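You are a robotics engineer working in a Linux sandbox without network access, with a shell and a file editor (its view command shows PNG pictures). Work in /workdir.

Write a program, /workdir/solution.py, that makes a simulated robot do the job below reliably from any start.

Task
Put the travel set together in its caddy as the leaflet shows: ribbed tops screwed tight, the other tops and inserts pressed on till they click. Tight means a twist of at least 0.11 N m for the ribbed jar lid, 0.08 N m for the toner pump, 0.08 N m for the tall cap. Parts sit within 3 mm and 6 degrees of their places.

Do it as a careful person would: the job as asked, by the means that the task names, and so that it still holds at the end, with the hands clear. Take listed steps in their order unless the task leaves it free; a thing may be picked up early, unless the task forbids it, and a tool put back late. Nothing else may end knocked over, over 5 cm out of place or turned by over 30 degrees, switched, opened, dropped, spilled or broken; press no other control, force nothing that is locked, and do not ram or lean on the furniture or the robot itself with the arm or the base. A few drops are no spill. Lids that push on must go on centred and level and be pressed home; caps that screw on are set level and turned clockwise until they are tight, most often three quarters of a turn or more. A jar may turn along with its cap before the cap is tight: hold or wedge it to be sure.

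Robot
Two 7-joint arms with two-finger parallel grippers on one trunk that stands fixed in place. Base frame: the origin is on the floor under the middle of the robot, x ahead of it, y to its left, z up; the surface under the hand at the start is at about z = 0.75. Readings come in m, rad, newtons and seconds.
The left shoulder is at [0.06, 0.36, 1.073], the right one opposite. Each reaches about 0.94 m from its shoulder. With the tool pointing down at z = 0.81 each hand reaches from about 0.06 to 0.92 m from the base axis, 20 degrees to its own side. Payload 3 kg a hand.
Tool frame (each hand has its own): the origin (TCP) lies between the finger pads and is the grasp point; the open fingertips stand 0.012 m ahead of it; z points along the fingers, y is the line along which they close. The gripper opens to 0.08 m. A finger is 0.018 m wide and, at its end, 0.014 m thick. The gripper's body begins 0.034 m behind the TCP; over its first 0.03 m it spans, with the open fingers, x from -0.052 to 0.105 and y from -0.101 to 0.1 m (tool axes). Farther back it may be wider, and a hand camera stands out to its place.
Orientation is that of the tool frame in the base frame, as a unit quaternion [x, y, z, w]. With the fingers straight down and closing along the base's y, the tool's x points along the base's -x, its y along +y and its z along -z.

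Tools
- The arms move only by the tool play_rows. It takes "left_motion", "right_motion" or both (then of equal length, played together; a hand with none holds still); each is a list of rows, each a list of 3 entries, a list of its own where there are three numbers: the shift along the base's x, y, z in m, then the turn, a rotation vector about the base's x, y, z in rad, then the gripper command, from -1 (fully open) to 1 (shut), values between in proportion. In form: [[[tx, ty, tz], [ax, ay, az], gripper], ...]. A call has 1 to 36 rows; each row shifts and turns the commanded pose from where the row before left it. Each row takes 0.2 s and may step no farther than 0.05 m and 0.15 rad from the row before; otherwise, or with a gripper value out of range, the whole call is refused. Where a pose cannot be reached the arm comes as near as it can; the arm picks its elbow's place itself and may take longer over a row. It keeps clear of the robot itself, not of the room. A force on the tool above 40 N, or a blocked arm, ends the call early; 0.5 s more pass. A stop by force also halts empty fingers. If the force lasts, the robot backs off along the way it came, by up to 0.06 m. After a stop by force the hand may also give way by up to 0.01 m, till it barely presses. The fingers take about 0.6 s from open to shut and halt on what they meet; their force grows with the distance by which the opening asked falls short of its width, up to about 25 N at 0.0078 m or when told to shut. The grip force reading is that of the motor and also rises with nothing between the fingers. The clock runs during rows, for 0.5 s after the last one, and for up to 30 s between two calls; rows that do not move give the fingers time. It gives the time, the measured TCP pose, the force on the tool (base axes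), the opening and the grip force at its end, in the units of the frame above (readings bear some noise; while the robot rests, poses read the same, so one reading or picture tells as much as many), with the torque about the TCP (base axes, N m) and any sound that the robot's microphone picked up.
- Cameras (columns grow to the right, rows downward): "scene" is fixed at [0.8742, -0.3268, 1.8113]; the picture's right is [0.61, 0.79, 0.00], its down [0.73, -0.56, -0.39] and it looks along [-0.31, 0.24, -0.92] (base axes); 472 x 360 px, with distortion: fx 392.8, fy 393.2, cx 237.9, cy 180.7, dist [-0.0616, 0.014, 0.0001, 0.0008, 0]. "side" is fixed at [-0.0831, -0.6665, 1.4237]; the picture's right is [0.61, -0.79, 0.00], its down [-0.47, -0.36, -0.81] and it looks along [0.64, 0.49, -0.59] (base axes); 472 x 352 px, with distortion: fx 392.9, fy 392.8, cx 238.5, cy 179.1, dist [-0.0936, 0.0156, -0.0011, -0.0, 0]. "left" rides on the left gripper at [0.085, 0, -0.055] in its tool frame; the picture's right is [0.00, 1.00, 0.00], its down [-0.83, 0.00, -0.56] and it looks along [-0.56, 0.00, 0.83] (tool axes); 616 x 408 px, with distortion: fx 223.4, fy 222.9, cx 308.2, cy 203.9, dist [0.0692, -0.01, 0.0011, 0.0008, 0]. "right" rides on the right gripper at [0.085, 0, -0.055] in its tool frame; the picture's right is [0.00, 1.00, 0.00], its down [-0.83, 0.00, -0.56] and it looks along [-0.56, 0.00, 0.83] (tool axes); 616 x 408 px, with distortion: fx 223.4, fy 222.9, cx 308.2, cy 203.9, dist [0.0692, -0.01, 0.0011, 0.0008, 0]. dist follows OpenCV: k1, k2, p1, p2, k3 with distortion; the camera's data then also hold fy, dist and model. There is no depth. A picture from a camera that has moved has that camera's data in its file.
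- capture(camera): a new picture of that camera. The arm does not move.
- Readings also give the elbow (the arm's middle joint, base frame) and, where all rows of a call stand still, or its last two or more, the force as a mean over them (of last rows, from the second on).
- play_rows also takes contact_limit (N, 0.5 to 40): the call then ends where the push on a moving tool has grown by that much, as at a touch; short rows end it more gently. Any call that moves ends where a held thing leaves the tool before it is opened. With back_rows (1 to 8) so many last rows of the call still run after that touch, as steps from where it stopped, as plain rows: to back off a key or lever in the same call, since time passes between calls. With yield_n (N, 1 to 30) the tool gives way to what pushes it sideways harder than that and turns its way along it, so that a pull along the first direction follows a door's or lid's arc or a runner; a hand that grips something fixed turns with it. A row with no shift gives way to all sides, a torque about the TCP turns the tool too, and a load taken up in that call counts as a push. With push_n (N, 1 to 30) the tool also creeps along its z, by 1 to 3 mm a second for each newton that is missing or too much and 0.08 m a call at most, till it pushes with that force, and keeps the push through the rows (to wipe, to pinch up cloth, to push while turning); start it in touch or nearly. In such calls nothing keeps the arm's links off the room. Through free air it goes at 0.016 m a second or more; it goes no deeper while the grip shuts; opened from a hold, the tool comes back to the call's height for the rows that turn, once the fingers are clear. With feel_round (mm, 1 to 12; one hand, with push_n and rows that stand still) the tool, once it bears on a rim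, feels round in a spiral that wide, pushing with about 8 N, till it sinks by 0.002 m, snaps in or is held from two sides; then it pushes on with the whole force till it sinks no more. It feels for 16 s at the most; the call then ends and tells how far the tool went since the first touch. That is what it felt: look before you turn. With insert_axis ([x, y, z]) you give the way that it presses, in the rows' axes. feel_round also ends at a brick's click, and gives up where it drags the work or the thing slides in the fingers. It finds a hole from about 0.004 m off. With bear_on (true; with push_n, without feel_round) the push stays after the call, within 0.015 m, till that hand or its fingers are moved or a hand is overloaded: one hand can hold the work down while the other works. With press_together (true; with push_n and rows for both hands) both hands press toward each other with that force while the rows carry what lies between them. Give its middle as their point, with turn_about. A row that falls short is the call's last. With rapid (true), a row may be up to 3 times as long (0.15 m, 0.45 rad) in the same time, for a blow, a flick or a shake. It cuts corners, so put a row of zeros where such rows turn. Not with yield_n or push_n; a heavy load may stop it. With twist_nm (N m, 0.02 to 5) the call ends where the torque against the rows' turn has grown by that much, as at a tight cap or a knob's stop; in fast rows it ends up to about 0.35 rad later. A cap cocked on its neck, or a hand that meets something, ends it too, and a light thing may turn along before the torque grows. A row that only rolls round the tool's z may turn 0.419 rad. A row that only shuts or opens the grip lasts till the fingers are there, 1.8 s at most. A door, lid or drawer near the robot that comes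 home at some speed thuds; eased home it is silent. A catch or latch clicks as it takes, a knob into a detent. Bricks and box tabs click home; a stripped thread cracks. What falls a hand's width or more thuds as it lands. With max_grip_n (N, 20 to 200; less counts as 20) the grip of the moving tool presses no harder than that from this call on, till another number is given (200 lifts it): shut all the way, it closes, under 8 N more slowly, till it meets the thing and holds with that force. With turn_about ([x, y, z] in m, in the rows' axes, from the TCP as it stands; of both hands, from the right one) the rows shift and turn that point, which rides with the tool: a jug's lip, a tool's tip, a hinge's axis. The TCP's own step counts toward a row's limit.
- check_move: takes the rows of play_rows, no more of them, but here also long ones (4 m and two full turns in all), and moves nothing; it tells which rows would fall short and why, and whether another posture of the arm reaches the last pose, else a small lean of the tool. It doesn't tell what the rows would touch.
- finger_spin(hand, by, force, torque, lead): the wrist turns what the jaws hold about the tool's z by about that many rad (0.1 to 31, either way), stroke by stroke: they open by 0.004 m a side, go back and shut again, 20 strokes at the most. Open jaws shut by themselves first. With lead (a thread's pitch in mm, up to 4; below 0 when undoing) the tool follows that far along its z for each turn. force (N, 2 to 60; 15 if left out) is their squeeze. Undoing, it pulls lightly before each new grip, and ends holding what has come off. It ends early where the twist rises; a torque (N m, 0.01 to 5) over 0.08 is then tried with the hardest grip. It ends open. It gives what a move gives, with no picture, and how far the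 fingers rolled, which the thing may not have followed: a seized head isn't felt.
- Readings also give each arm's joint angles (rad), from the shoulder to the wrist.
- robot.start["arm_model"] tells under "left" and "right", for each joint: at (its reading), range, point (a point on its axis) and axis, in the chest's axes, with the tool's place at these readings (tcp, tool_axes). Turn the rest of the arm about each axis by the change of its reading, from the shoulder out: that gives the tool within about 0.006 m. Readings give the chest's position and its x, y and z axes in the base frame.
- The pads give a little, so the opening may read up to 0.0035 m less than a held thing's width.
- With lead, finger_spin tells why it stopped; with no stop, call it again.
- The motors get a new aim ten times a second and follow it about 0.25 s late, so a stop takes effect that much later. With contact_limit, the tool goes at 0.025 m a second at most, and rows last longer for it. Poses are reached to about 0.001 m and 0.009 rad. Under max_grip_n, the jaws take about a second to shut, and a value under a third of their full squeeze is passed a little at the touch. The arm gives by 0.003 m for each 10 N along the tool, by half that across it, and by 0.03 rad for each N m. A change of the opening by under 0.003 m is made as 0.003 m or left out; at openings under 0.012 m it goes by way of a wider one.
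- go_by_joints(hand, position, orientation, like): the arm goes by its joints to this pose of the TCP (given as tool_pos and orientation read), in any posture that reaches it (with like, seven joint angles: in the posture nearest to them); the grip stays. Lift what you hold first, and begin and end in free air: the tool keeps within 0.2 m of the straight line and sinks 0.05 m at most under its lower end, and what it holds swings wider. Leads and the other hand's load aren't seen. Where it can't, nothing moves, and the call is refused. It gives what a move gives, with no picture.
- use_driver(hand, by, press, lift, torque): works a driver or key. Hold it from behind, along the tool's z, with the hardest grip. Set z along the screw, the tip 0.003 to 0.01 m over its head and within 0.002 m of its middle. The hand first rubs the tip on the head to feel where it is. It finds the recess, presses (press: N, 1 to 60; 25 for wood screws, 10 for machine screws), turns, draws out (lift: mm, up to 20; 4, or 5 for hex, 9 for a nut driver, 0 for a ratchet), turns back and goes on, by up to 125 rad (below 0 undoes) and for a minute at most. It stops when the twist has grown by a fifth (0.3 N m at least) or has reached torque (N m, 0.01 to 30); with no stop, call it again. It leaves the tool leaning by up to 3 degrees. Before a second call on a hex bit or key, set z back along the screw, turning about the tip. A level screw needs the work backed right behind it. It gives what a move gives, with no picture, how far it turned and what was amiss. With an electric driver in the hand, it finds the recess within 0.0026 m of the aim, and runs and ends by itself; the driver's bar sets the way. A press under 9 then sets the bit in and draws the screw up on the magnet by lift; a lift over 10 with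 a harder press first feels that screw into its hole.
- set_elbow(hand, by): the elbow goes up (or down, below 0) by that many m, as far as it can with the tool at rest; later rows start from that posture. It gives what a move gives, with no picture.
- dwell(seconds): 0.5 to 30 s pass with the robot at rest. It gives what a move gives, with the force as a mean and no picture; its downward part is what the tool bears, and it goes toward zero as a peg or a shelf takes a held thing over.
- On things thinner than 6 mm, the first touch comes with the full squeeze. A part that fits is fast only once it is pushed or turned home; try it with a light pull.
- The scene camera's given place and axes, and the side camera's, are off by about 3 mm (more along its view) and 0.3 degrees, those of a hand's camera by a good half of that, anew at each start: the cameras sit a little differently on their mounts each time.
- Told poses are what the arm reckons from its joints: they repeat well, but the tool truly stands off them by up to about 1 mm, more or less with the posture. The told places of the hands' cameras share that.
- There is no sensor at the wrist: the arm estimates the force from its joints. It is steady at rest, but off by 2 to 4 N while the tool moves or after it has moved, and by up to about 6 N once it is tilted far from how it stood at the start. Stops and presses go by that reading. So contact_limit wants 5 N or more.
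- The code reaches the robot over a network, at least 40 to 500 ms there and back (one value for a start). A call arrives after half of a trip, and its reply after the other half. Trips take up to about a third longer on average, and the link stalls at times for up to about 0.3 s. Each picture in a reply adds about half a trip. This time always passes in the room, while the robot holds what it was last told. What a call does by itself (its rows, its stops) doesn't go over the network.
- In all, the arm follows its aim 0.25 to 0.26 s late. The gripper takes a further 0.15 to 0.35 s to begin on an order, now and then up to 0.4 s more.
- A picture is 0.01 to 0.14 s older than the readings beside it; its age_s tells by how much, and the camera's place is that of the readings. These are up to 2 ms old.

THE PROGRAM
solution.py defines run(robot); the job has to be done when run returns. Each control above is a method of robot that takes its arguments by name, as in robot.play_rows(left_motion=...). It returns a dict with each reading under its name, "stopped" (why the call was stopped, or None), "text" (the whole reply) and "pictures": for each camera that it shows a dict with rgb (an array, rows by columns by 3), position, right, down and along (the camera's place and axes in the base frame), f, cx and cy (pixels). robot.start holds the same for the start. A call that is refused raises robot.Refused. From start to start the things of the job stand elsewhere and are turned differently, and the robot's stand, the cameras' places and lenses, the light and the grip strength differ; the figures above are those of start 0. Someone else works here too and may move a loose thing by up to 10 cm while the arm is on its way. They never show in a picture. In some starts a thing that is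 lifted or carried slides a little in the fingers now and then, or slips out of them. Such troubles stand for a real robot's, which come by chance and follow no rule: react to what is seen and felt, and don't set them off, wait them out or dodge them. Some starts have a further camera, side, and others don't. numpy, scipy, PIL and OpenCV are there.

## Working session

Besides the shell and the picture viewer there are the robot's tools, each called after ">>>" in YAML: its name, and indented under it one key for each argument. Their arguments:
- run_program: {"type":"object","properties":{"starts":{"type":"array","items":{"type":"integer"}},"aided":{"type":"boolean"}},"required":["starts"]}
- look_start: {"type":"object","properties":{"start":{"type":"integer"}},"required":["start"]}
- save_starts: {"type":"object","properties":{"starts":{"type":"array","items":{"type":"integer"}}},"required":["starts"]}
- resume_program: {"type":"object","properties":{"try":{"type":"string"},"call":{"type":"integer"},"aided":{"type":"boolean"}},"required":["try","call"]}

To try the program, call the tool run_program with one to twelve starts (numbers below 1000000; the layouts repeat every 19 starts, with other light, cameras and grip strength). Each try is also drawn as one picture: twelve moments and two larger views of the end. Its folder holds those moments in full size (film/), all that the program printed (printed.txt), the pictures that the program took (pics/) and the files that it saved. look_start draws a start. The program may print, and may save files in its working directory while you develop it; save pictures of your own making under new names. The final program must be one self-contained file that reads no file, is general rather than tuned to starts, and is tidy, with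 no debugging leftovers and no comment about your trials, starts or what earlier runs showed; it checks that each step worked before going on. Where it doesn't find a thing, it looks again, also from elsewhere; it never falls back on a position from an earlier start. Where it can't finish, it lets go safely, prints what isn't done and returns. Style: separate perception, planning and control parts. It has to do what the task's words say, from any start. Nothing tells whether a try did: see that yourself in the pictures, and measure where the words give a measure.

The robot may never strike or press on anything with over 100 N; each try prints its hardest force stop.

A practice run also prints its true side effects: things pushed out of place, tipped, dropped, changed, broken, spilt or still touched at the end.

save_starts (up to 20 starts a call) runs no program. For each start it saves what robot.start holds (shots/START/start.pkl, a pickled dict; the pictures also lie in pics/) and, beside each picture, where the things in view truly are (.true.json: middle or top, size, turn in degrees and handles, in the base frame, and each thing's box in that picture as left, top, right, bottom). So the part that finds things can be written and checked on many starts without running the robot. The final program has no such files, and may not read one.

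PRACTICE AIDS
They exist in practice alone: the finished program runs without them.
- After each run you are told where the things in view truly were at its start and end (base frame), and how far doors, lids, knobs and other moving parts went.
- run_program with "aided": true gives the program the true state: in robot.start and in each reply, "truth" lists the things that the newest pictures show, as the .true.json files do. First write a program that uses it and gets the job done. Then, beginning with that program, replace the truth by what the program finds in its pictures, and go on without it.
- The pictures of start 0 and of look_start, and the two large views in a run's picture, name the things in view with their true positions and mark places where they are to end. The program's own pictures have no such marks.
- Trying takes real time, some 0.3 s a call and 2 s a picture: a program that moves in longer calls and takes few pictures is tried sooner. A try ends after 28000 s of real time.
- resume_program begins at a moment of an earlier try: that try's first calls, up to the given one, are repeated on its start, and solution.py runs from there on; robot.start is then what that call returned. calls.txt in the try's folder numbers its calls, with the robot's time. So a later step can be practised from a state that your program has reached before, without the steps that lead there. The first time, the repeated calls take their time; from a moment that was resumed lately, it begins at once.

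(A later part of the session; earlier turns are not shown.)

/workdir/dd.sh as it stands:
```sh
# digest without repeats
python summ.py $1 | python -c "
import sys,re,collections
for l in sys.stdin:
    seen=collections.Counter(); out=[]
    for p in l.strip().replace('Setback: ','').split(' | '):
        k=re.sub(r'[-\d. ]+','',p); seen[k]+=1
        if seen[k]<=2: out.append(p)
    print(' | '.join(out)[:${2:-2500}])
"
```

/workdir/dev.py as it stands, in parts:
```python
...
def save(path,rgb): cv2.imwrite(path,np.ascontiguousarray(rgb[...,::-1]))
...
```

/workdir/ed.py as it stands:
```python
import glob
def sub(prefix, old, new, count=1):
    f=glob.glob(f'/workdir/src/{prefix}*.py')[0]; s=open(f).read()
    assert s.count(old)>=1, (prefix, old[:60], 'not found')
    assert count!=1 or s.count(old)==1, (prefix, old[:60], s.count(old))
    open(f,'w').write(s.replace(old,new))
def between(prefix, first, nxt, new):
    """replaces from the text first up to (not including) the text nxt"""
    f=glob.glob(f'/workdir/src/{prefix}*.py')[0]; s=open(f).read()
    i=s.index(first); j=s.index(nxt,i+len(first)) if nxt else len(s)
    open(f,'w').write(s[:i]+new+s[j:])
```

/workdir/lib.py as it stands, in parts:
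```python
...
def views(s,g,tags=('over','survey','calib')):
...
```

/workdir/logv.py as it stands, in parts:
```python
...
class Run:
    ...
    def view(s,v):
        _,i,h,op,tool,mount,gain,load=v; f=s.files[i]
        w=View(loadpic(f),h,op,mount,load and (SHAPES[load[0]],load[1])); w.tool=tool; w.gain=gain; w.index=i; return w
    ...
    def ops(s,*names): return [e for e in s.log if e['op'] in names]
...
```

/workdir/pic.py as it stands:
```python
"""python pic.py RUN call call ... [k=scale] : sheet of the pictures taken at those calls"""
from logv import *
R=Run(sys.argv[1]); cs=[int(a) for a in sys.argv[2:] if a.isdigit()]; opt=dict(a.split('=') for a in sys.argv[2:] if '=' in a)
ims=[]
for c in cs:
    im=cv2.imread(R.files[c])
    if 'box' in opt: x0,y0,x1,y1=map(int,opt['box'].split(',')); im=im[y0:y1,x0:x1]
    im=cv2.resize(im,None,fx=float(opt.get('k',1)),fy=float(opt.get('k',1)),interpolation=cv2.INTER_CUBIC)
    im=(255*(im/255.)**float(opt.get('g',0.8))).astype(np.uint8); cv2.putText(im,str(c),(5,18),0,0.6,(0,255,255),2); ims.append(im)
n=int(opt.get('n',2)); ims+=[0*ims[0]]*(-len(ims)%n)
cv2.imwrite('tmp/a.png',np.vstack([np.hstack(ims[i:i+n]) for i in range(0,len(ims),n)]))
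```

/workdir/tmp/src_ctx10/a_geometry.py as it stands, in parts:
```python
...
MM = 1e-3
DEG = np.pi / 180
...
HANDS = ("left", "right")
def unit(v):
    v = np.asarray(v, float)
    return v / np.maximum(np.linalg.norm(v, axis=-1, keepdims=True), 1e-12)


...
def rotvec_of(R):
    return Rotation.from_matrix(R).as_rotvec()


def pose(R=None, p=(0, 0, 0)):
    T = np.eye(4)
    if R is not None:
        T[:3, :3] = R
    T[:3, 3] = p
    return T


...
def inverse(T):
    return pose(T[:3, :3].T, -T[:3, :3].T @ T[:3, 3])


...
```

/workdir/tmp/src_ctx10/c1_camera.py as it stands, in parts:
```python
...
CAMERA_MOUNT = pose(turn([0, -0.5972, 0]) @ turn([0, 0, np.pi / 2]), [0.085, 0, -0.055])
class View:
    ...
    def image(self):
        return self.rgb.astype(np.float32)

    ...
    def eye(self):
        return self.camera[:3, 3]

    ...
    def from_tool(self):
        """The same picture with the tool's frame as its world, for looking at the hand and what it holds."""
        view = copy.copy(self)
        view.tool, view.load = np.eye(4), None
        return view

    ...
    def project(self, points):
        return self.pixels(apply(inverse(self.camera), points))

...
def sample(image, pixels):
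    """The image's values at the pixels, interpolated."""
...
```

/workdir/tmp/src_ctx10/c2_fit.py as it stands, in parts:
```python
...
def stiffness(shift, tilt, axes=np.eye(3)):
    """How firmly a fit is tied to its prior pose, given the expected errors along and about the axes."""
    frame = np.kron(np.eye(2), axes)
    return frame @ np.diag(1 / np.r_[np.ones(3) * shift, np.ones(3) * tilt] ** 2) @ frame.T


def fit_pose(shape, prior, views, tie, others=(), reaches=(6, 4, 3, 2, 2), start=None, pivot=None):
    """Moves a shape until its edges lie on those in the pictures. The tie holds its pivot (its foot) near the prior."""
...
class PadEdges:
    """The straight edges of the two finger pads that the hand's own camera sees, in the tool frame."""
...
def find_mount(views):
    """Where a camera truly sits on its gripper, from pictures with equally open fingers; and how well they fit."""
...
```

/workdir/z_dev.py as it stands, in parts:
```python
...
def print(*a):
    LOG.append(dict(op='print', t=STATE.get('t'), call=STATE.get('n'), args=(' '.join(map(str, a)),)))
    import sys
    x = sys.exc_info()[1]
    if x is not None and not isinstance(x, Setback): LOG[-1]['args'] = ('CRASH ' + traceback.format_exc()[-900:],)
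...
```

```bash
cd /workdir; for s in 58 62 68; do bash dd.sh 35_$s 5000; done
```

```text
== 35_58 grip 43: 27 found lip balm e=[ 3.4  0.7 -4.8] tilt 0/0 | balm cap e=[3.2 1.1 0.5] tilt 0/0 | jar lid e=[ 3.6  0.2 -3.5] tilt 1/0 | roller bottle e=[3.  0.8 0.2] tilt 0/0 | toner bottle e=[ 3.8  1.6 -3.2] tilt 0/0 | toner pump none | 27 search ('toner pump',) | 34 found toner pump none | 44 found toner pump e=[-0.8  1.9  0.6] tilt 90/88 | 69 t158 confirm lip balm True: e=[ 3.4  0.7 -4.8] tilt 0/0 -> e=[ 2.  -3.6 -0.9] tilt 0/0 | 77 feel lip balm short 20.1 x13 | 96 feel lip balm short 2.4 x7 | 107 t211 measure_seated lip balm e=[ 0.8 -5.2 -3.4] tilt 1/0 | 111 t217 confirm square jar True: e=[ 2.5  0.  -0.6] tilt 0/0 -> e=[ 4.8  0.8 -3.2] tilt 1/0 | 125 t238 measure_seated square jar e=[ 2.8 -3.  -2.2] tilt 1/0 | 148 t287 confirm cream refill True: e=[ 1.9 -0.9  0.2] tilt 0/0 -> e=[ 3.7 -3.5 -2.5] tilt 0/0 | 155 t297 grip_seen cream refill d=[ 0.7  2.2 -0. ] rot 3.1 | 162 t308 measure_seated cream refill e=[ 0.2 -4.7 -2. ] tilt 0/0 | 213 feel jar lid short 0.1 x3 | screw lid True 555/450 z800 | 250 unseen socket jar lid | 280 t514 confirm roller bottle True: e=[3.  0.8 0.2] tilt 0/0 -> e=[ 4.5 -0.7 -2.6] tilt 0/0 | 288 feel roller bottle short 16.2 x13 | 306 t552 grip_seen roller bottle d=[-12.9  -0.   14.5] rot 16.7 | 316 t566 measure_seated roller bottle e=[-5.3  9.3 -8.8] tilt 1/31 | 320 t571 confirm toner bottle True: e=[ 3.8  1.6 -3.2] tilt 0/0 -> e=[ 2.5 -4.4 -3. ] tilt 0/0 | 333 t593 measure_seated toner bottle e=[ 2.7 -2.  -2.1] tilt 0/0 | 352 plan ball holder:  floor w26 | 356 the ball holder is not quite where it seemed to be. | 363 t650 confirm ball holder True: e=[-0.4  0.4  0.1] tilt 0/0 -> e=[ 3.  -3.7 -2.9] tilt 1/0 | 371 feel ball holder short 3.6 x13 | 392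 feel ball holder short 4.3 x13 | 429 the ball holder does not go in. | 429 put_aside ('left',) | 431 t749 grip_seen ball holder d=[-10.5  -0.    1.8] rot 31.0 | 495 click ball holder False x13 | 509 t871 measure_seated ball holder none | 511 t872 measure_seated ball holder none | 512 the ball holder is not in its place. | 512 search ('ball holder',) | 518 found ball holder e=[ 224.1 -151.8  -27.1] tilt 0/73 | 518 plan ball holder: None | 546 found ball holder none | toner pump e=[-2.3  0.   2.7] tilt 99/88 | pump button e=[ 3.9  0.4 -4.9] tilt 0/0 | narrow cover e=[ 2.6 -0.8  0.3] tilt 0/0 | 546 found talc cap p=[ 487. -350.  766.] tilt 0 | roller ball e=[-0.3 -0.  -0.1] tilt 0/0 | tall cap e=[-0.8 -0.5  0.7] tilt 0/0 | 546 search ('ball holder',) | 552 found ball holder e=[ 199.4 -237.7  -21.9] tilt 104/73 | 552 plan ball holder:  floor w26 | 558 t972 confirm ball holder False: e=[ 199.4 -237.7  -21.9] tilt 104/73 -> none | 558 the ball holder has been moved. | 566 found ball holder none | 594 plan toner pump:  floor w3 | 600 t1052 confirm toner pump True: e=[-2.3  0.   2.7] tilt 99/88 -> e=[ 2.9 -4.6 -2.8] tilt 88/88 | 600 the toner pump is not quite where it seemed to be. | 600 plan toner pump: None | toner pump e=[-2.   1.9  0.9] tilt 90/88 | pump button e=[ 3.5  0.5 -3.6] tilt 6/0 | narrow cover e=[ 3.  -0.5  0.3] tilt 0/0 | 629 found talc cap p=[ 487. -350.  766.] tilt 0 | roller ball e=[ 0.  -0.1 -0.1] tilt 0/0 | tall cap e=[-0.  -0.3  0.4] tilt 0/0 | 629 plan toner pump:  floor w3 | 635 t1132 confirm toner pump False: e=[-2.   1.9  0.9] tilt 90/88 -> none | 635 the toner pump has been moved. | 635 search ('toner pump',) | 641 found toner pump e=[ 0.4 -4.1 -3.1] tilt 88/88 | 641 plan toner pump: None | 671 unseen socket tall cap | 682 feel tall cap short -3.3 x1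 | screw cap False 125/272 z831 | 693 the fingers lost the tall cap. | 693 search ('tall cap',) | 699 found tall cap e=[-0.4  0.8 -0.5] tilt 90/90 | 699 plan tall cap:  floor w34 | 704 plan tall cap:  floor w34 | 708 t1278 confirm tall cap True: e=[-0.2  2.1 -0.8] tilt 90/90 -> e=[-2.1  2.4 -0.6] tilt 90/90 | 713 t1287 grip_seen tall cap d=[ 4.2 -0.  -1.2] rot 5.5 | 724 t1306 confirm tall cap True: e=[-0.  -0.   0.5] tilt 0/0 -> e=[ 1.  -3.5 -1.6] tilt 4/0 | 731 t1317 grip_seen tall cap d=[-1.   3.8 -0.4] rot 8.4 | 736 feel tall cap short -3.3 x1 | screw cap False 270/432 z831 | 748 the fingers lost the tall cap. | 748 search ('tall cap',) | 757 found tall cap e=[-0.9  0.1 -3.3] tilt 94/90 | 761 t1385 confirm tall cap False: e=[-0.9  0.1 -3.3] tilt 94/90 -> none | 775 the tall cap is not quite where it seemed to be. | 796 the tall cap is not quite where it seemed to be. | 825 unseen socket tall cap | 861 the place for the tall cap is not to be seen. | 861 put_aside ('left',) | 868 search ('roller bottle',) | 875 found roller bottle e=[-0.2 -0.5 -0.7] tilt 90/90 | 875 plan roller bottle:  floor w34 | 882 STOP stopped in row 2 (right hand): the held thing left the tool; the comma | 882 the roller bottle slipped out of the fingers. | 882 search ('roller bottle',) | 888 found roller bottle e=[ 0.1  0.2 -0.9] tilt 90/90 | 888 plan roller bottle:  floor w65 | 893 t1635 confirm roller bottle True: e=[ 0.1  0.2 -0.9] tilt 90/90 -> e=[ 3.2  1.7 -2. ] tilt 90/90 | 898 t1645 gri
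== 35_62 grip 45: 112 feel cream refill short -2.2 x1 | 137 plan balm cap:  floor w20 | screw lid True 470/450 z800 | 324 heard thud | 324 the ball holder slipped out of the fingers. | 324 search ('ball holder',) | 330 found ball holder e=[ 0.1  0.2 -0. ] tilt 0/0 | 349 plan toner pump:  floor w3 | 366 plan toner pump:  stand w27 | 379 t751 grip_seen toner pump d=[ 0.2 -0.3  2.3] rot 0.1 | 395 t781 grip_seen toner pump d=[-0.2 -0.2  2.5] rot 0.1 | 396 feel toner pump short 2.9 x13 | 414 unseen socket toner pump | 424 unseen socket toner pump | 450 the place for the toner pump is not to be seen. | 450 put_aside ('left',) | 455 feel toner pump short 69.3 x13 | 507 the toner pump does not go in. | 513 search ('toner bottle',) | 520 found toner bottle none | 530 found toner bottle e=[ 257.7 -336.7   -6.2] tilt 0/0 | screw cap True 565/450 z831 | 601 plan toner bottle: None | 627 found toner bottle e=[ 0.5 -0.3 -0.4] tilt 0/0 | toner pump none | pump button e=[ 1.3 -0.9  0.4] tilt 0/0 | narrow cover e=[ 0.8 -0.7  0.2] tilt 0/0 | 627 search ('toner pump',) | 634 found toner pump none | 644 found toner pump none | 663 the fingers met something on their way to the toner bottle. | 672 the fingers met something on their way to the toner bottle. | toner pump none | pump button e=[ 1.5 -0.6  0.2] tilt 0/0 | narrow cover e=[ 0.9 -0.5  0.1] tilt 0/0 | 759 search ('toner pump',) | 827 Not done: toner bottle, toner pump, pump button, narrow cover.
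== 35_68 grip 29: 27 plan brush handle:  floor w23 | 31 t81 confirm brush handle True: e=[-0.1  0.5  1.2] tilt 53/51 -> e=[-0.5  0.8  2.6] tilt 53/51 | 51 STOP stopped in row 7 (right hand): the held thing left the tool; the comma | 51 the brush handle slipped out of the fingers. | 51 search ('brush handle',) | 57 found brush handle e=[ 0.7 -1.  -0.1] tilt 90/90 | 57 plan brush handle:  floor w23 | 82 t167 grip_seen brush handle d=[ 1.3 -0.2 -1.8] rot 0.0 | 136 t262 grip_seen brush head d=[ 1.4 -0.  -1.9] rot 0.0 | 137 feel brush head short 1.5 x13 | 178 the wide cover is not quite where it seemed to be. | 191 t360 grip_seen wide cover d=[-15.9   0.   -1.2] rot 58.0 | 191 the wide cover cannot be brought to its place as it is held. | 191 put_aside ('right',) | 220 plan balm cap:  floor w20 | 226 plan balm cap:  floor w20 | 271 feel jar lid short 0.3 x5 | screw lid True 465/450 z800 | 374 t704 grip_seen sifter d=[-18.4  -0.    5.2] rot 61.6 | 374 the sifter cannot be brought to its place as it is held. | 374 put_aside ('right',) | 388 the sifter is not quite where it seemed to be. | 424 plan toner pump:  stand w27 | screw pump True 585/539 z815 | screw cap True 600/442 z817 | 586 t1101 measure_seated tall cap none | 586 unseen socket tall cap | 588 t1102 measure_seated tall cap none | 588 unseen socket tall cap
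```

```bash
cd /workdir; cat src/c1_camera.py src/c2_fit.py
```

```text
# ======================================================================================================================
# Perception
# ======================================================================================================================

CAMERA_MOUNT = pose(turn([0, -0.5972, 0]) @ turn([0, 0, np.pi / 2]), [0.085, 0, -0.055])


class View:
    """One picture of a hand's camera, with the pose of the tool and the shape and grip pose of what it held."""

    def __init__(self, picture, hand, opening, mount=CAMERA_MOUNT, load=None):
        self.rgb = picture["rgb"]
        self.hand, self.opening, self.load = hand, opening, load
        u, _, v = np.linalg.svd(np.array([picture["right"], picture["down"], picture["along"]], float).T)
        self.tool = pose(u @ v, picture["position"]) @ inverse(CAMERA_MOUNT)
        self.mount = mount
        self.focal = np.array([picture["f"], picture.get("fy", picture["f"])])
        self.centre = np.array([picture["cx"], picture["cy"]])
        self.distortion = np.array(picture.get("dist", np.zeros(5)), float)
        self.gain = np.ones(3, np.float32)

    @cached_property
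    def image(self):
        return self.rgb.astype(np.float32)

    @cached_property
    def tones(self):
        """Redness, blueness and brightness of each pixel, on a logarithmic scale."""
        logs = cv2.log(cv2.GaussianBlur(self.image, (3, 3), 0.6) * self.gain + 8)
        return cv2.transform(logs, np.array([[1, -1, 0], [0, -1, 1], [1 / 3, 1 / 3, 1 / 3]]))

    @property
    def camera(self):
        return self.tool @ self.mount

    @property
    def eye(self):
        return self.camera[:3, 3]

    def recalibrate(self, mount, gain):
        self.mount, self.gain = mount, gain
        self.__dict__.pop("tones", None)

    def from_tool(self):
        """The same picture with the tool's frame as its world, for looking at the hand and what it holds."""
        view = copy.copy(self)
        view.tool, view.load = np.eye(4), None
        return view

    def pixels(self, local):
        """Pixels of points given in the camera's frame; points far outside the view come out far outside, too."""
        depth = np.maximum(local[..., 2], 1e-3)
        x, y = local[..., 0] / depth, local[..., 1] / depth
        k1, k2, p1, p2, k3 = self.distortion
        r2 = np.minimum(x * x + y * y, 3.0)
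        radial = 1 + r2 * (k1 + r2 * (k2 + r2 * k3))
        bent = [x * radial + 2 * p1 * x * y + p2 * (r2 + 2 * x * x), y * radial + p1 * (r2 + 2 * y * y) + 2 * p2 * x * y]
        return np.clip(np.stack(bent, -1) * self.focal + self.centre, -3e3, 3e3)

    def project(self, points):
        return self.pixels(apply(inverse(self.camera), points))

    def rays(self, pixels):
        matrix = np.array([[self.focal[0], 0, self.centre[0]], [0, self.focal[1], self.centre[1]], [0, 0, 1]])
        flat = cv2.undistortPointsIter(np.asarray(pixels, float).reshape(-1, 1, 2), matrix, self.distortion, None, None,
                                       (cv2.TERM_CRITERIA_COUNT, 20, 0)).reshape(-1, 2)
        return unit(np.c_[flat, np.ones(len(flat))] @ self.camera[:3, :3].T)

    def framed(self, pixels, border=3):
        rows, columns = self.rgb.shape[:2]
        u, v = pixels[..., 0], pixels[..., 1]
        return (u > border) & (u < columns - border) & (v > border + 3) & (v < rows - border)


def sample(image, pixels):
    """The image's values at the pixels, interpolated."""
    flat = pixels.reshape(-1, 2).astype(np.float32)
    spare = -len(flat) % 256
    grid = np.vstack([flat, np.zeros((spare + 256 * (len(flat) == 0), 2), np.float32)]).reshape(-1, 256, 2)
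    values = cv2.remap(image, grid, None, cv2.INTER_LINEAR, borderMode=cv2.BORDER_REPLICATE)
    return values.reshape((-1,) + image.shape[2:])[:len(flat)].reshape(pixels.shape[:-1] + image.shape[2:])


def edge_profiles(image, pixels, normals, reach):
    """Offsets along the normals, the pixels there, and the relative contrast of an edge at each."""
    offsets = np.arange(-reach - 1, reach + 1.01, 0.5)
    lines = pixels[:, None] + offsets[:, None] * normals[:, None]
    aside = (normals[:, ::-1] * [1, -1])[:, None]
    values = (sample(image, lines - aside) + sample(image, lines) + sample(image, lines + aside)) / 3
    slope = values[:, 4:] + values[:, 3:-1] - values[:, 1:-3] - values[:, :-4]
    scale = values.mean(1, keepdims=True)
    scale = 0.5 * scale + 0.5 * scale.mean(2, keepdims=True) + 12
    return offsets[2:-2], lines[:, 2:-2], np.sqrt(((slope / scale) ** 2).mean(2)) / 3


def edge_peaks(offsets, contrast):
    """The contrast where it has a local peak (else 0), and the peaks' offsets to a fraction of a pixel."""
    left, middle, right = contrast[:, :-2], contrast[:, 1:-1], contrast[:, 2:]
    peak = (middle >= left) & (middle > right)
    shift = 0.25 * (right - left) / np.maximum(2 * middle - left - right, 1e-6)
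    return np.where(peak, middle, 0), offsets[1:-1] + np.where(peak, shift, 0)




@dataclass
class Fit:
    """A fitted pose, the share of the expected edges that were found there, and the number of edge points in view."""

    pose: np.ndarray
    support: float = 0.0
    points: int = 0
    spread: np.ndarray = None
    fill: float = 0.0
    worth: float = 0.0


def behind_fingers(view, points, margin=1.5 * MM):
    """Which points the view's own gripper hides, or the part in it."""
    to_tool = inverse(view.tool)
    eye, local = view.mount[:3, 3], apply(to_tool, points)
    boxes = gripper_boxes(view.opening)[:7] + margin * np.array([-1, 1])[:, None]
    with np.errstate(divide="ignore", invalid="ignore"):
        crossings = (boxes[None] - eye) / (local - eye)[:, None, None]
    enter, leave = crossings.min(2).max(2), crossings.max(2).min(2)
    hidden = ((enter < leave) & (leave > 0) & (enter < 1)).any(1)
    if view.load:
        shape, back = view.load[0], inverse(view.load[1])
        hidden |= shape.hides(apply(back, local), apply(back, eye), 2 * margin)
    return hidden


def in_sight(view, points, others=(), margin=1.0 * MM):
    """Which points are in the picture and hidden neither by the gripper nor by the other (shape, pose) pairs."""
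    seen = view.framed(view.project(points)) & ~behind_fingers(view, points)
    if seen.any():
        middle = points[seen].mean(0)
        size, way = np.linalg.norm(points[seen] - middle, axis=1).max(), view.eye - middle
        for shape, T in others:
            offset = apply(T, shape.middle) - middle
            if np.linalg.norm(offset - np.clip(offset @ way / (way @ way), 0, 1) * way) < size + shape.reach:
                back = inverse(T)
                seen[seen] = ~shape.hides(apply(back, points[seen]), apply(back, view.eye), margin, skip=2 * margin + MM)
    return seen


def visible_edges(shape, T, view, others):
    places, tangents, _, outline = shape.edges(apply(inverse(T), view.eye))
    seen = in_sight(view, apply(T, places), others) if others is not None else slice(None)
    return places[seen], tangents[seen], outline[seen]


def match_edges(view, points, tangents, reach):
    """For points on edges of a model: how far off the picture's edge is, its contrast, and how the distance changes
    as the points move (pixels per m), with the length in pixels that each point stands for."""
    pixels = view.project(points)
    slopes = (view.project(points[:, None] + 1e-4 * np.eye(3)) - pixels[:, None]) / 1e-4
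    along = np.einsum("ni,nij->nj", tangents, slopes)
    across = unit(along)[:, ::-1] * [1, -1]
    offsets, _, contrast = edge_profiles(view.image, pixels, across, reach)
    peaks, at = edge_peaks(offsets, contrast)
    best = (np.minimum(peaks, 0.25) * np.exp(-(at / reach) ** 2)).argmax(1)[:, None]
    gap, contrast = np.take_along_axis(at, best, 1)[:, 0], np.take_along_axis(peaks, best, 1)[:, 0]
    return gap, contrast, np.einsum("nij,nj->ni", slopes, across), np.linalg.norm(along, axis=1)


def stiffness(shift, tilt, axes=np.eye(3)):
    """How firmly a fit is tied to its prior pose, given the expected errors along and about the axes."""
    frame = np.kron(np.eye(2), axes)
    return frame @ np.diag(1 / np.r_[np.ones(3) * shift, np.ones(3) * tilt] ** 2) @ frame.T


def fit_pose(shape, prior, views, tie, others=(), reaches=(6, 4, 3, 2, 2), start=None, pivot=None):
    """Moves a shape until its edges lie on those in the pictures. The tie holds its pivot (its foot) near the prior."""
    T = prior if start is None else start
    pivot = np.zeros(3) if pivot is None else pivot
    for step, reach in enumerate(reaches):
        if step % 3 == 0:
            edges = [(view, *visible_edges(shape, T, view, others)[:2]) for view in views]
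            edges = [edge for edge in edges if len(edge[1]) > 5]
            if not edges:
                return Fit(T)
        centre, rows = apply(T, pivot), []
        for view, places, tangents in edges:
            points = apply(T, places)
            gap, contrast, slope, length = match_edges(view, points, tangents @ T[:3, :3].T, reach)
            rows.append(np.c_[gap, contrast, np.minimum(length * shape.spacing / 4, 1), slope, np.cross(points - centre, slope)])
        rows = np.vstack(rows)
        gap, found, share, J = rows[:, 0], np.clip(rows[:, 1] / 0.05 - 0.3, 0, 1), rows[:, 2], rows[:, 3:]
        error = np.r_[apply(prior, pivot) - centre, rotvec_of(prior[:3, :3] @ T[:3, :3].T)]
        move, scale = np.zeros(6), 0.3 * reach
        for _ in range(4):
            weights = share * found / (1 + ((gap - J @ move) / scale) ** 2) ** 2 / (2 * scale) ** 2
            information = (J.T * weights) @ J + tie
            move = np.linalg.solve(information, (J.T * weights) @ gap + tie @ error)
        T = shifted(turned_about(T, move[3:], centre), move[:3])
    close = np.exp(-0.5 * ((gap - J @ move) / 0.8) ** 2)
    return Fit(T, float((share * found * close).sum() / share.sum()), len(gap), np.sqrt(np.diag(np.linalg.inv(information))))


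class PadEdges:
    """The straight edges of the two finger pads that the hand's own camera sees, in the tool frame."""

    spacing = 1.0 * MM
    SIZE = (7.5, -4.7, 10.5, 2.0, 10.1, 8.92, -6.2)

    def __init__(self, opening):
        side, rear, tip, inner, outer, link, far = self.SIZE
        lines = [((side, inner, tip), (side, outer, tip)), ((side, outer, tip), (side, outer, rear)),
                 ((side, link, rear), (-side, link, rear)), ((-side, link, far), (-side, inner, far))]
        places, tangents = [], []
        for (a, b), mirror in itertools.product(np.array(lines) * MM + [0, opening / 2, 0], ([1, 1, 1], [1, -1, 1])):
            places.append(np.linspace(a, b, 12)[2:-2] * mirror)
            tangents.append(np.tile(unit(b - a) * mirror, (8, 1)))
        self.places, self.tangents = np.vstack(places), np.vstack(tangents)

    def edges(self, _eye):
        return self.places, self.tangents, None, np.ones(len(self.places), bool)


def find_mount(views):
    """Where a camera truly sits on its gripper, from pictures with equally open fingers; and how well they fit."""
    view = views[0].from_tool()
    view.image, view.mount = np.mean([v.image for v in views], 0), CAMERA_MOUNT
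    tie, pads = stiffness(3 * MM, [0.002, 0.002, 0.004], CAMERA_MOUNT[:3, :3]), PadEdges(view.opening)
    fits = [fit_pose(pads, np.eye(4), [view], tie, None, (7, 5, 4, 3, 2, 2, 1.5), pose(None, shift), view.eye)
            for shift in [np.zeros(3), *(3 * MM * CAMERA_MOUNT[:3, :2].T), *(-3 * MM * CAMERA_MOUNT[:3, :2].T)]]
    best = max(fits, key=lambda fit: fit.support)
    return inverse(best.pose) @ CAMERA_MOUNT, best.support
```

```bash
cd /workdir; cat > t_mnt.py <<'EOF'
from logv import *
for d in sorted(glob.glob('runs/%s_start*'%sys.argv[1])):
    r=str(int(d[5:8]))+'_'+d.split('start')[1]; R=Run(r); seen={}
    for e in R.ops('find_parts','confirm','find_fixtures'):
        for v in e['args'][1 if e['op']!='find_fixtures' else 0]:
            M=v[5]; k=(v[2],tuple(M.round(6).ravel()))
            if k not in seen:
                seen[k]=1; print(r,e['call'],v[2],((M-CAMERA_MOUNT)[:3,3]*1e3).round(1),(rotvec_of(M[:3,:3]@CAMERA_MOUNT[:3,:3].T)/DEG).round(2))
EOF
python t_mnt.py 035; python pic.py 35_58 $(python - <<'EOF'
from logv import *
R=Run('35_58'); e=R.ops('find_parts')[0]; print(*[v[1] for v in e['args'][1]])
EOF
) k=1 n=3
```

```text
35_3 6 left [-0.4  0.9 -2.1] [ 0.07 -0.01 -0.08]
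35_3 6 right [-1.3  0.4  1. ] [ 0.01  0.   -0.01]
35_3 27 left [-0.4  0.9 -2.1] [ 0.07 -0.01 -0.09]
35_3 27 right [-1.3  0.4  1. ] [ 0.02  0.   -0.02]
35_53 6 left [0.4 0.6 1.1] [ 0.02  0.   -0.03]
35_53 6 right [-0.5  0.4  1.4] [-0.04  0.    0.05]
35_53 29 left [0.5 0.6 1.1] [ 0.03  0.   -0.04]
35_53 29 right [-0.5  0.4  1.3] [-0.04  0.    0.05]
35_57 6 left [-1.9 -1.6 -0.1] [-0.06 -0.    0.08]
35_57 6 right [-1.2 -0.1 -2. ] [ 0.03 -0.01 -0.04]
35_57 29 left [-1.9 -1.6 -0.1] [-0.04 -0.    0.06]
35_57 29 right [-1.2 -0.1 -2. ] [ 0.03 -0.01 -0.04]
35_58 6 left [ 2.2  0.4 -2.1] [-0.02 -0.    0.02]
35_58 6 right [ 0.7 -1.7  0.7] [0.   0.   0.01]
35_58 27 left [-0.6  3.3  0.4] [-0.    0.   -0.02]
35_58 27 right [ 0.7 -1.8  0.6] [ 0.01  0.   -0.  ]
35_61 6 left [0.2 0.4 1. ] [ 0.02  0.   -0.02]
35_61 6 right [-1.2  0.9 -0.6] [-0.05 -0.    0.06]
35_61 29 left [0.3 0.4 1. ] [ 0.02  0.   -0.02]
35_61 29 right [-1.2  1.  -0.6] [-0.06 -0.    0.07]
35_62 6 left [-3.1  0.3 -0.3] [ 0.04 -0.   -0.05]
35_62 6 right [-1.4  1.2 -0.3] [-0.05 -0.01  0.05]
35_62 29 left [-2.5 -0.2  4.4] [ 0.01  0.01 -0.02]
35_62 29 right [-1.4  1.2 -0.3] [-0.04 -0.    0.05]
35_64 6 left [ 0.9 -2.  -2.3] [-0.05 -0.    0.07]
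35_64 6 right [-1.  -0.3  0.9] [-0.07  0.    0.08]
35_64 27 left [ 1.9 -1.4 -2.9] [-0.05 -0.    0.06]
35_64 27 right [-1.  -0.3  0.9] [-0.07 -0.    0.09]
35_66 6 left [ 1.7  0.7 -1.5] [-0.02 -0.    0.03]
35_66 6 right [-2.5 -0.   0.6] [-0.05 -0.    0.06]
35_66 27 left [ 1.8  0.6 -1.4] [ 0.01 -0.   -0.01]
35_66 27 right [-2.5 -0.   0.6] [-0.06 -0.    0.06]
35_68 6 left [-1.9 -1.5  0.7] [ 0.05 -0.   -0.04]
35_68 6 right [-2.   1.5  1.2] [ 0.03  0.   -0.04]
35_68 27 left [-1.9 -1.6  0.8] [ 0.07 -0.   -0.08]
35_68 27 right [-2.6  1.8  1.6] [ 0.1   0.   -0.12]
35_69 6 left [ 0.7 -1.   1.5] [ 0.06  0.   -0.07]
35_69 6 right [0.3 3.3 1.5] [ 0.04  0.   -0.07]
35_69 27 left [ 0.7 -1.   1.5] [ 0.04  0.   -0.05]
35_69 27 right [-2.7  1.4  4.1] [ 0.    0.01 -0.01]
35_70 6 left [ 0.4  0.6 -0.5] [-0.07 -0.    0.08]
35_70 6 right [-0.3 -0.9 -1.9] [ 0.05 -0.   -0.05]
35_70 27 left [ 0.4  0.6 -0.5] [-0.07 -0.    0.08]
35_70 27 right [-0.3 -0.9 -1.9] [ 0.06 -0.01 -0.06]
35_71 6 left [-1.6  1.   0.9] [-0.02 -0.    0.02]
35_71 6 right [-0.4  0.6  1. ] [-0.01 -0.    0.01]
35_71 27 left [-1.5  1.   0.9] [-0.02 -0.    0.02]
35_71 27 right [-0.4  0.6  1. ] [-0.01 -0.    0.01]
```

View /workdir/tmp/a.png

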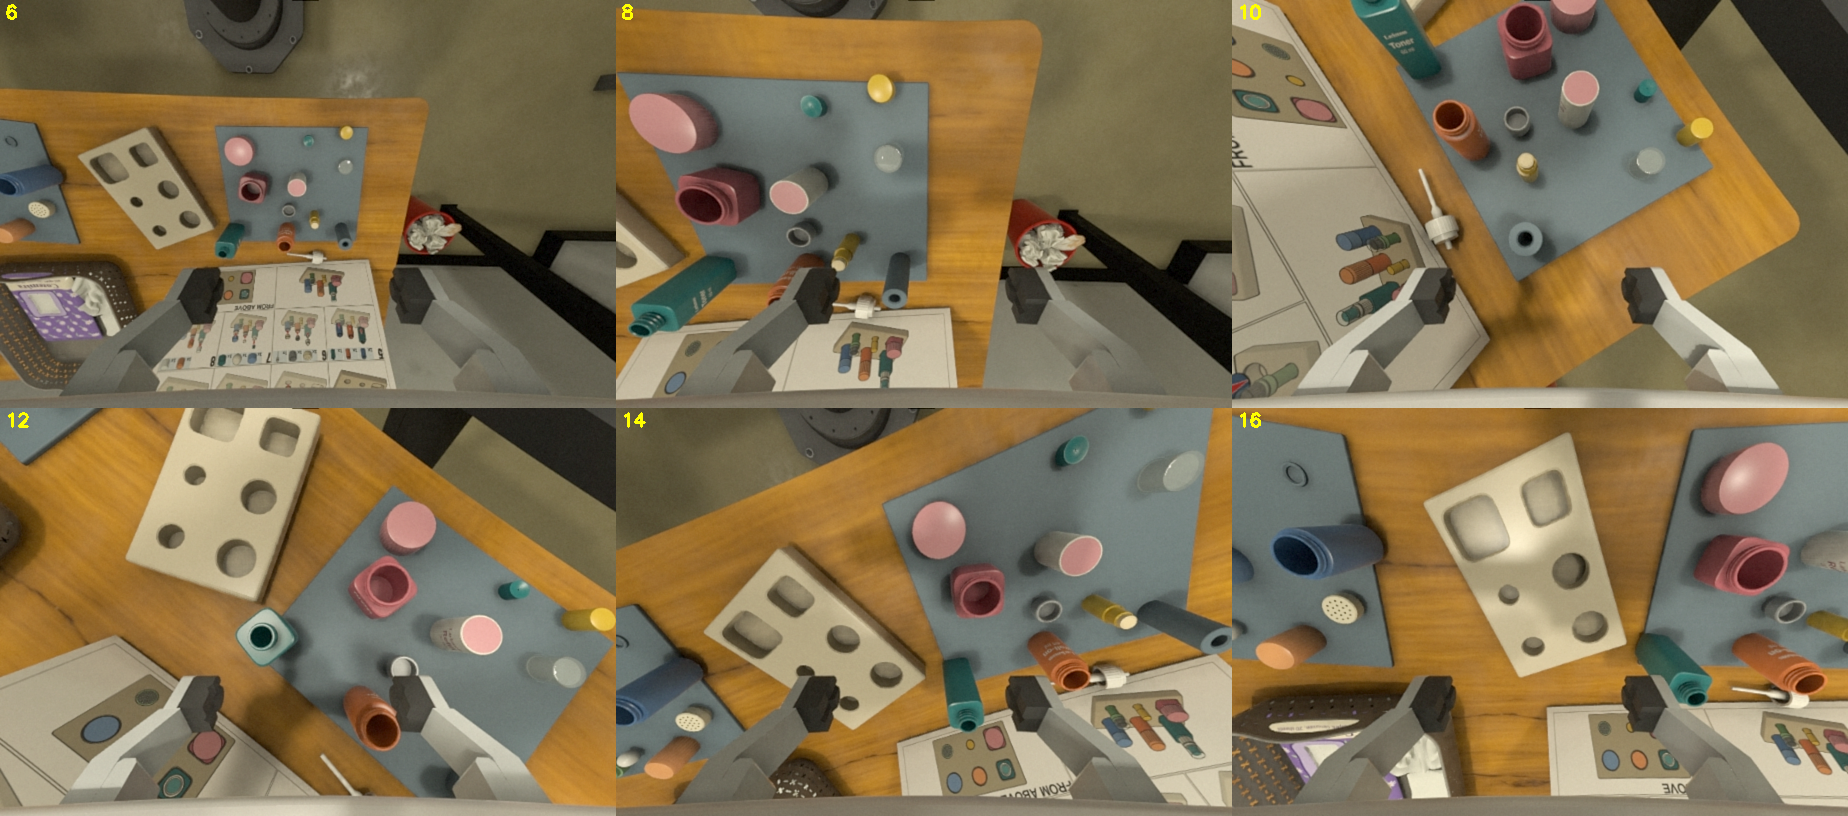

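```bash
cd /workdir; cat > t_pad.py <<'EOF'
from logv import *
from PIL import Image
def cal_views(R,h):
    e=R.ops('find_fixtures')[1]
    return [R.view(v) for v in e['args'][0] if v[2]==h]
if __name__=='__main__':
  rows=[]
  for a in sys.argv[1:]:
    r,h=a.split(':'); h={'l':'left','r':'right'}[h]; R=Run(r); views=cal_views(R,h)
    M,s=find_mount(views); print(a,((M-CAMERA_MOUNT)[:3,3]*1e3).round(1),s,views[0].opening)
    v=views[0].from_tool(); v.mount=M; im=np.mean([w.image for w in views],0)
    im=(np.clip(im/200,0,1)**0.6*255).astype(np.uint8); k=6
    big=cv2.resize(im,None,fx=k,fy=k,interpolation=cv2.INTER_CUBIC)
    for u in v.project(PadEdges(v.opening).places): cv2.circle(big,tuple(int(x) for x in (u+0.5)*k),2,(255,0,0),-1)
    rows.append(np.hstack([big[255*k:345*k,155*k:235*k],big[255*k:345*k,380*k:460*k]]))
  Image.fromarray(np.vstack([np.hstack(rows[i:i+2]) for i in range(0,len(rows),2)])).save('tmp/a.png')
EOF
python t_pad.py 35_58:l 35_62:l 35_69:r 35_57:l
```

```text
35_58:l [-0.6  3.3  0.4] 0.5748891053608807 0.0801
35_62:l [-2.5 -0.2  4.4] 0.7591356622418082 0.08
35_69:r [-2.7  1.4  4.1] 0.7332895072225201 0.0799
35_57:l [-1.9 -1.6 -0.1] 0.9734529328469608 0.0799
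```

View /workdir/tmp/a.png

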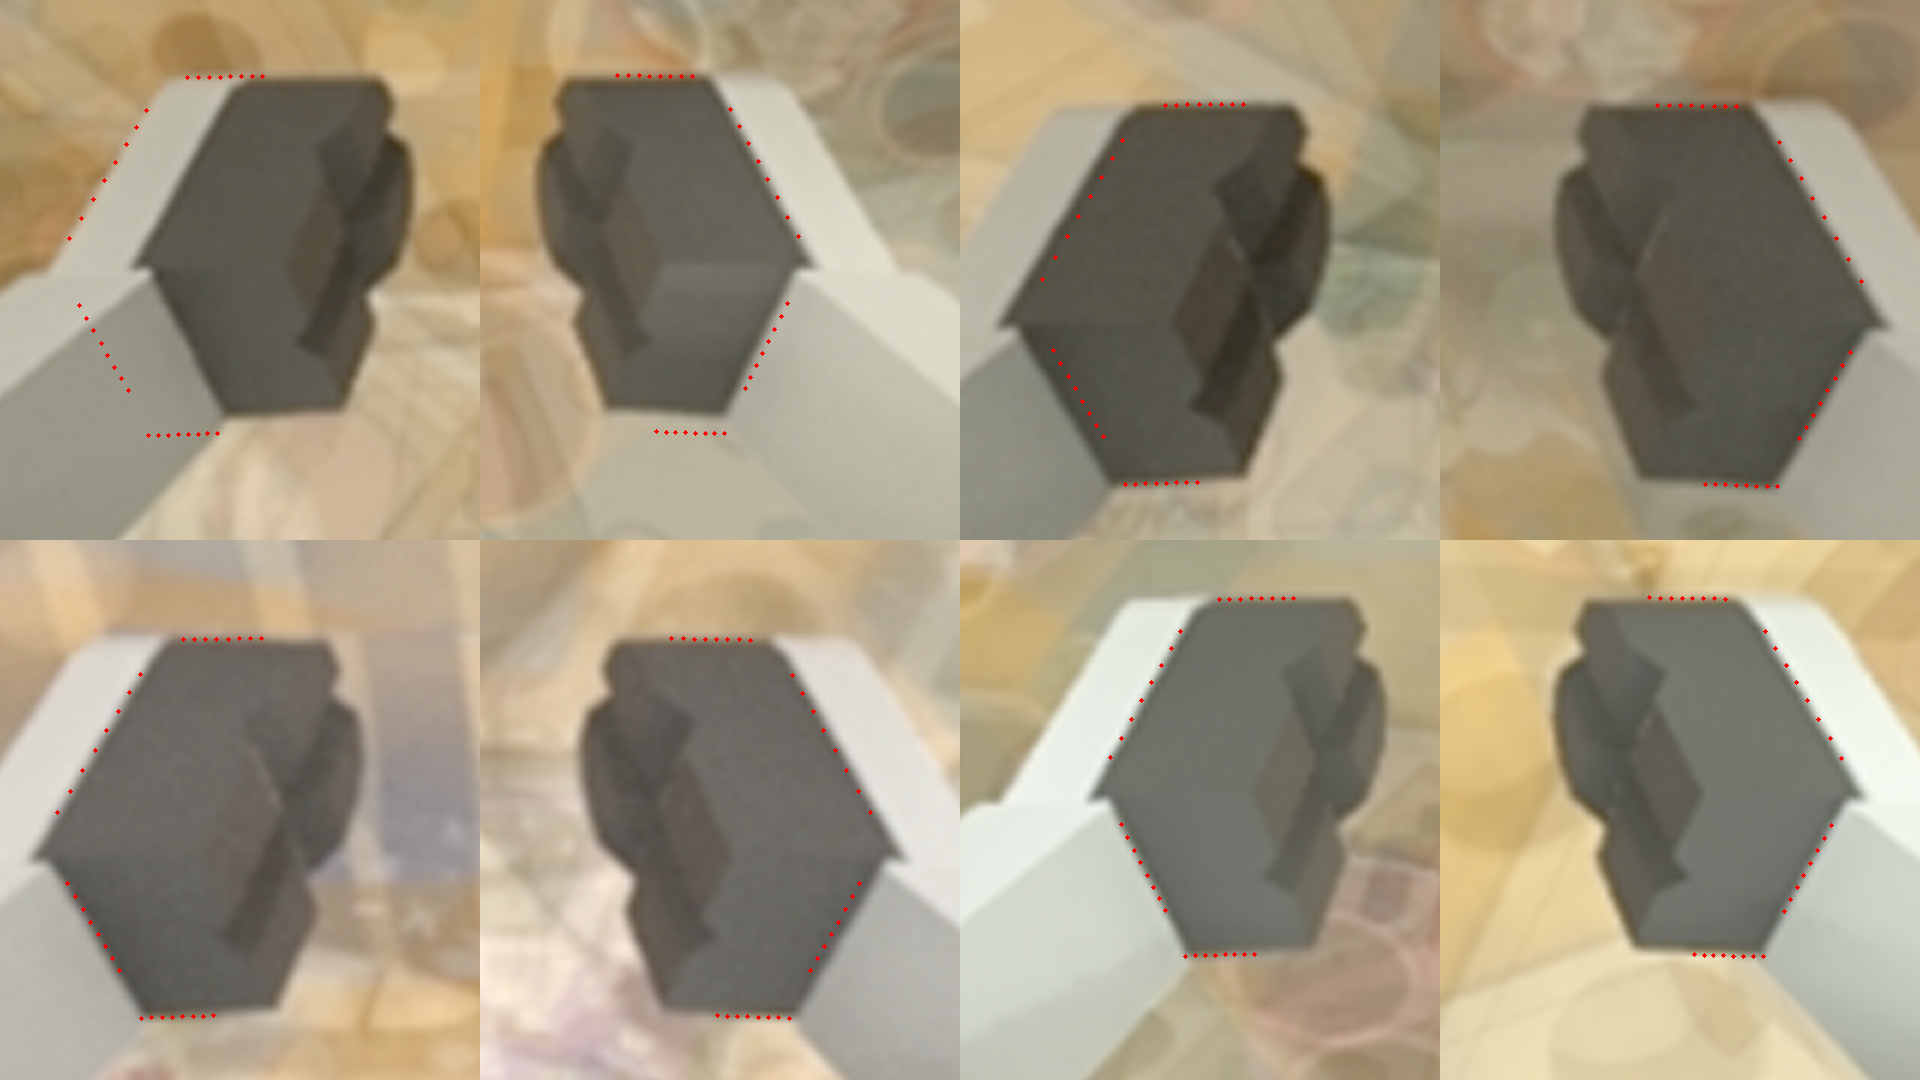

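```bash
cd /workdir; python - <<'EOF'
from ed import *
between('c2','class PadEdges:',None,'''class PadEdges:
    """The straight edges of the two dark finger pads that the hand's own camera sees, in the tool frame."""

    spacing = 1.0 * MM
    SIZE = (7.5, -4.7, 10.5, 2.0, 10.1, 8.92, -6.2)

    def __init__(self, opening):
        side, rear, tip, inner, outer, link, far = self.SIZE
        lines = [((side, inner, tip), (side, outer, tip)), ((side, outer, tip), (side, outer, rear)),
                 ((side, link, rear), (-side, link, rear)), ((-side, link, far), (-side, inner, far))]
        places, tangents = [], []
        for (a, b), way in itertools.product(np.array(lines) * MM + [0, opening / 2, 0], (1, -1)):
            places.append(np.linspace(a, b, 12)[2:-2] * [1, way, 1])
            tangents.append(np.tile(way * unit(b - a) * [1, way, 1], (8, 1)))
        self.places, self.tangents = np.vstack(places), np.vstack(tangents)

    def edges(self, _eye):
        return self.places, self.tangents, None, np.ones(len(self.places), bool)

    def darkness(self, view, shifts):
        """For each shift of the pads, how much darker the picture is just inside their edges than just outside."""
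        outward = 1.5 * unit(view.project(self.places + MM * self.tangents) - view.project(self.places))[:, ::-1] * [1, -1]
        light, pixels = np.log(view.image.mean(2) + 8), view.project(self.places + shifts[:, None])
        return np.clip(sample(light, pixels + outward) - sample(light, pixels - outward), -0.4, 0.4).mean(1)


def find_mount(views):
    """Where a camera truly sits on its gripper, from pictures with equally open fingers; and how well they fit."""
    view = views[0].from_tool()
    view.image, view.mount = np.mean([v.image for v in views], 0), CAMERA_MOUNT
    tie, pads = stiffness(3 * MM, [0.002, 0.002, 0.004], CAMERA_MOUNT[:3, :3]), PadEdges(view.opening)
    shifts = (np.array(list(np.ndindex(25, 25, 25))) - 12) * [0.6 * MM, 0.6 * MM, MM] @ CAMERA_MOUNT[:3, :3].T
    start = pose(None, shifts[pads.darkness(view, shifts).argmax()])
    fit = fit_pose(pads, np.eye(4), [view], tie, None, (3, 2, 2, 2, 1.5, 1.5), start, view.eye)
    return inverse(fit.pose) @ CAMERA_MOUNT, fit.support
''')
EOF
cat > t_mnt2.py <<'EOF'
from t_pad import *
rows=[]
for d in sorted(glob.glob('runs/03*_start*')):
    r=str(int(d[5:8]))+'_'+d.split('start')[1]
    try: R=Run(r); R.ops('find_fixtures')[1]
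    except Exception: continue
    for h in HANDS:
        views=cal_views(R,h)
        if len(views)<3: continue
        old=views[0].mount; t=time.time(); M,s=find_mount(views); t=time.time()-t; M1,s1=find_mount(views[:1])
        d0,d1=(M-old)[:3,3]*1e3,(M-M1)[:3,3]*1e3; rows.append(((M-CAMERA_MOUNT)[:3,3]@CAMERA_MOUNT[:3,:3])*1e3)
        if np.abs(d0).max()>0.3 or np.abs(d1).max()>0.3 or s<0.85: print(r,h,((M-CAMERA_MOUNT)[:3,3]*1e3).round(1),'sup %.2f/%.2f'%(s,s1),'vs old',d0.round(1),'vs single',d1.round(1),'%.2fs'%t)
print(len(rows),np.std(rows,0),np.abs(rows).max(0))
EOF
sed -i '1a import time' t_mnt2.py; python t_mnt2.py; python t_pad.py 35_58:l 35_62:l 35_69:r 35_68:r
```

```text
33_50 left [ 1.   1.2 -3.7] sup 0.99/0.98 vs old [ 0.6  0.4 -0.4] vs single [0. 0. 0.] 0.08s
35_58 left [ 3.2  1.  -2.6] sup 0.98/0.97 vs old [ 3.8 -2.3 -3. ] vs single [ 0.  0. -0.] 0.31s
35_62 left [-3.2  0.3  4.9] sup 0.91/0.89 vs old [-0.7  0.5  0.5] vs single [ 0. -0.  0.] 0.14s
35_68 right [-3.6  2.5  2.4] sup 0.94/0.94 vs old [-1.1  0.7  0.8] vs single [-0.  0.  0.] 0.16s
35_69 right [-3.1  1.1  4.3] sup 0.92/0.84 vs old [-0.3 -0.3  0.2] vs single [ 0.  0. -0.] 0.09s
78 [1.14 1.02 2.02] [3.32 2.13 5.86]
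35_58:l [ 3.2  1.  -2.6] 0.9831079784162366 0.0801
35_62:l [-3.2  0.3  4.9] 0.9122018537609982 0.08
35_69:r [-3.1  1.1  4.3] 0.9160717681056203 0.0799
35_68:r [-3.6  2.5  2.4] 0.9393070485899473 0.0799
```

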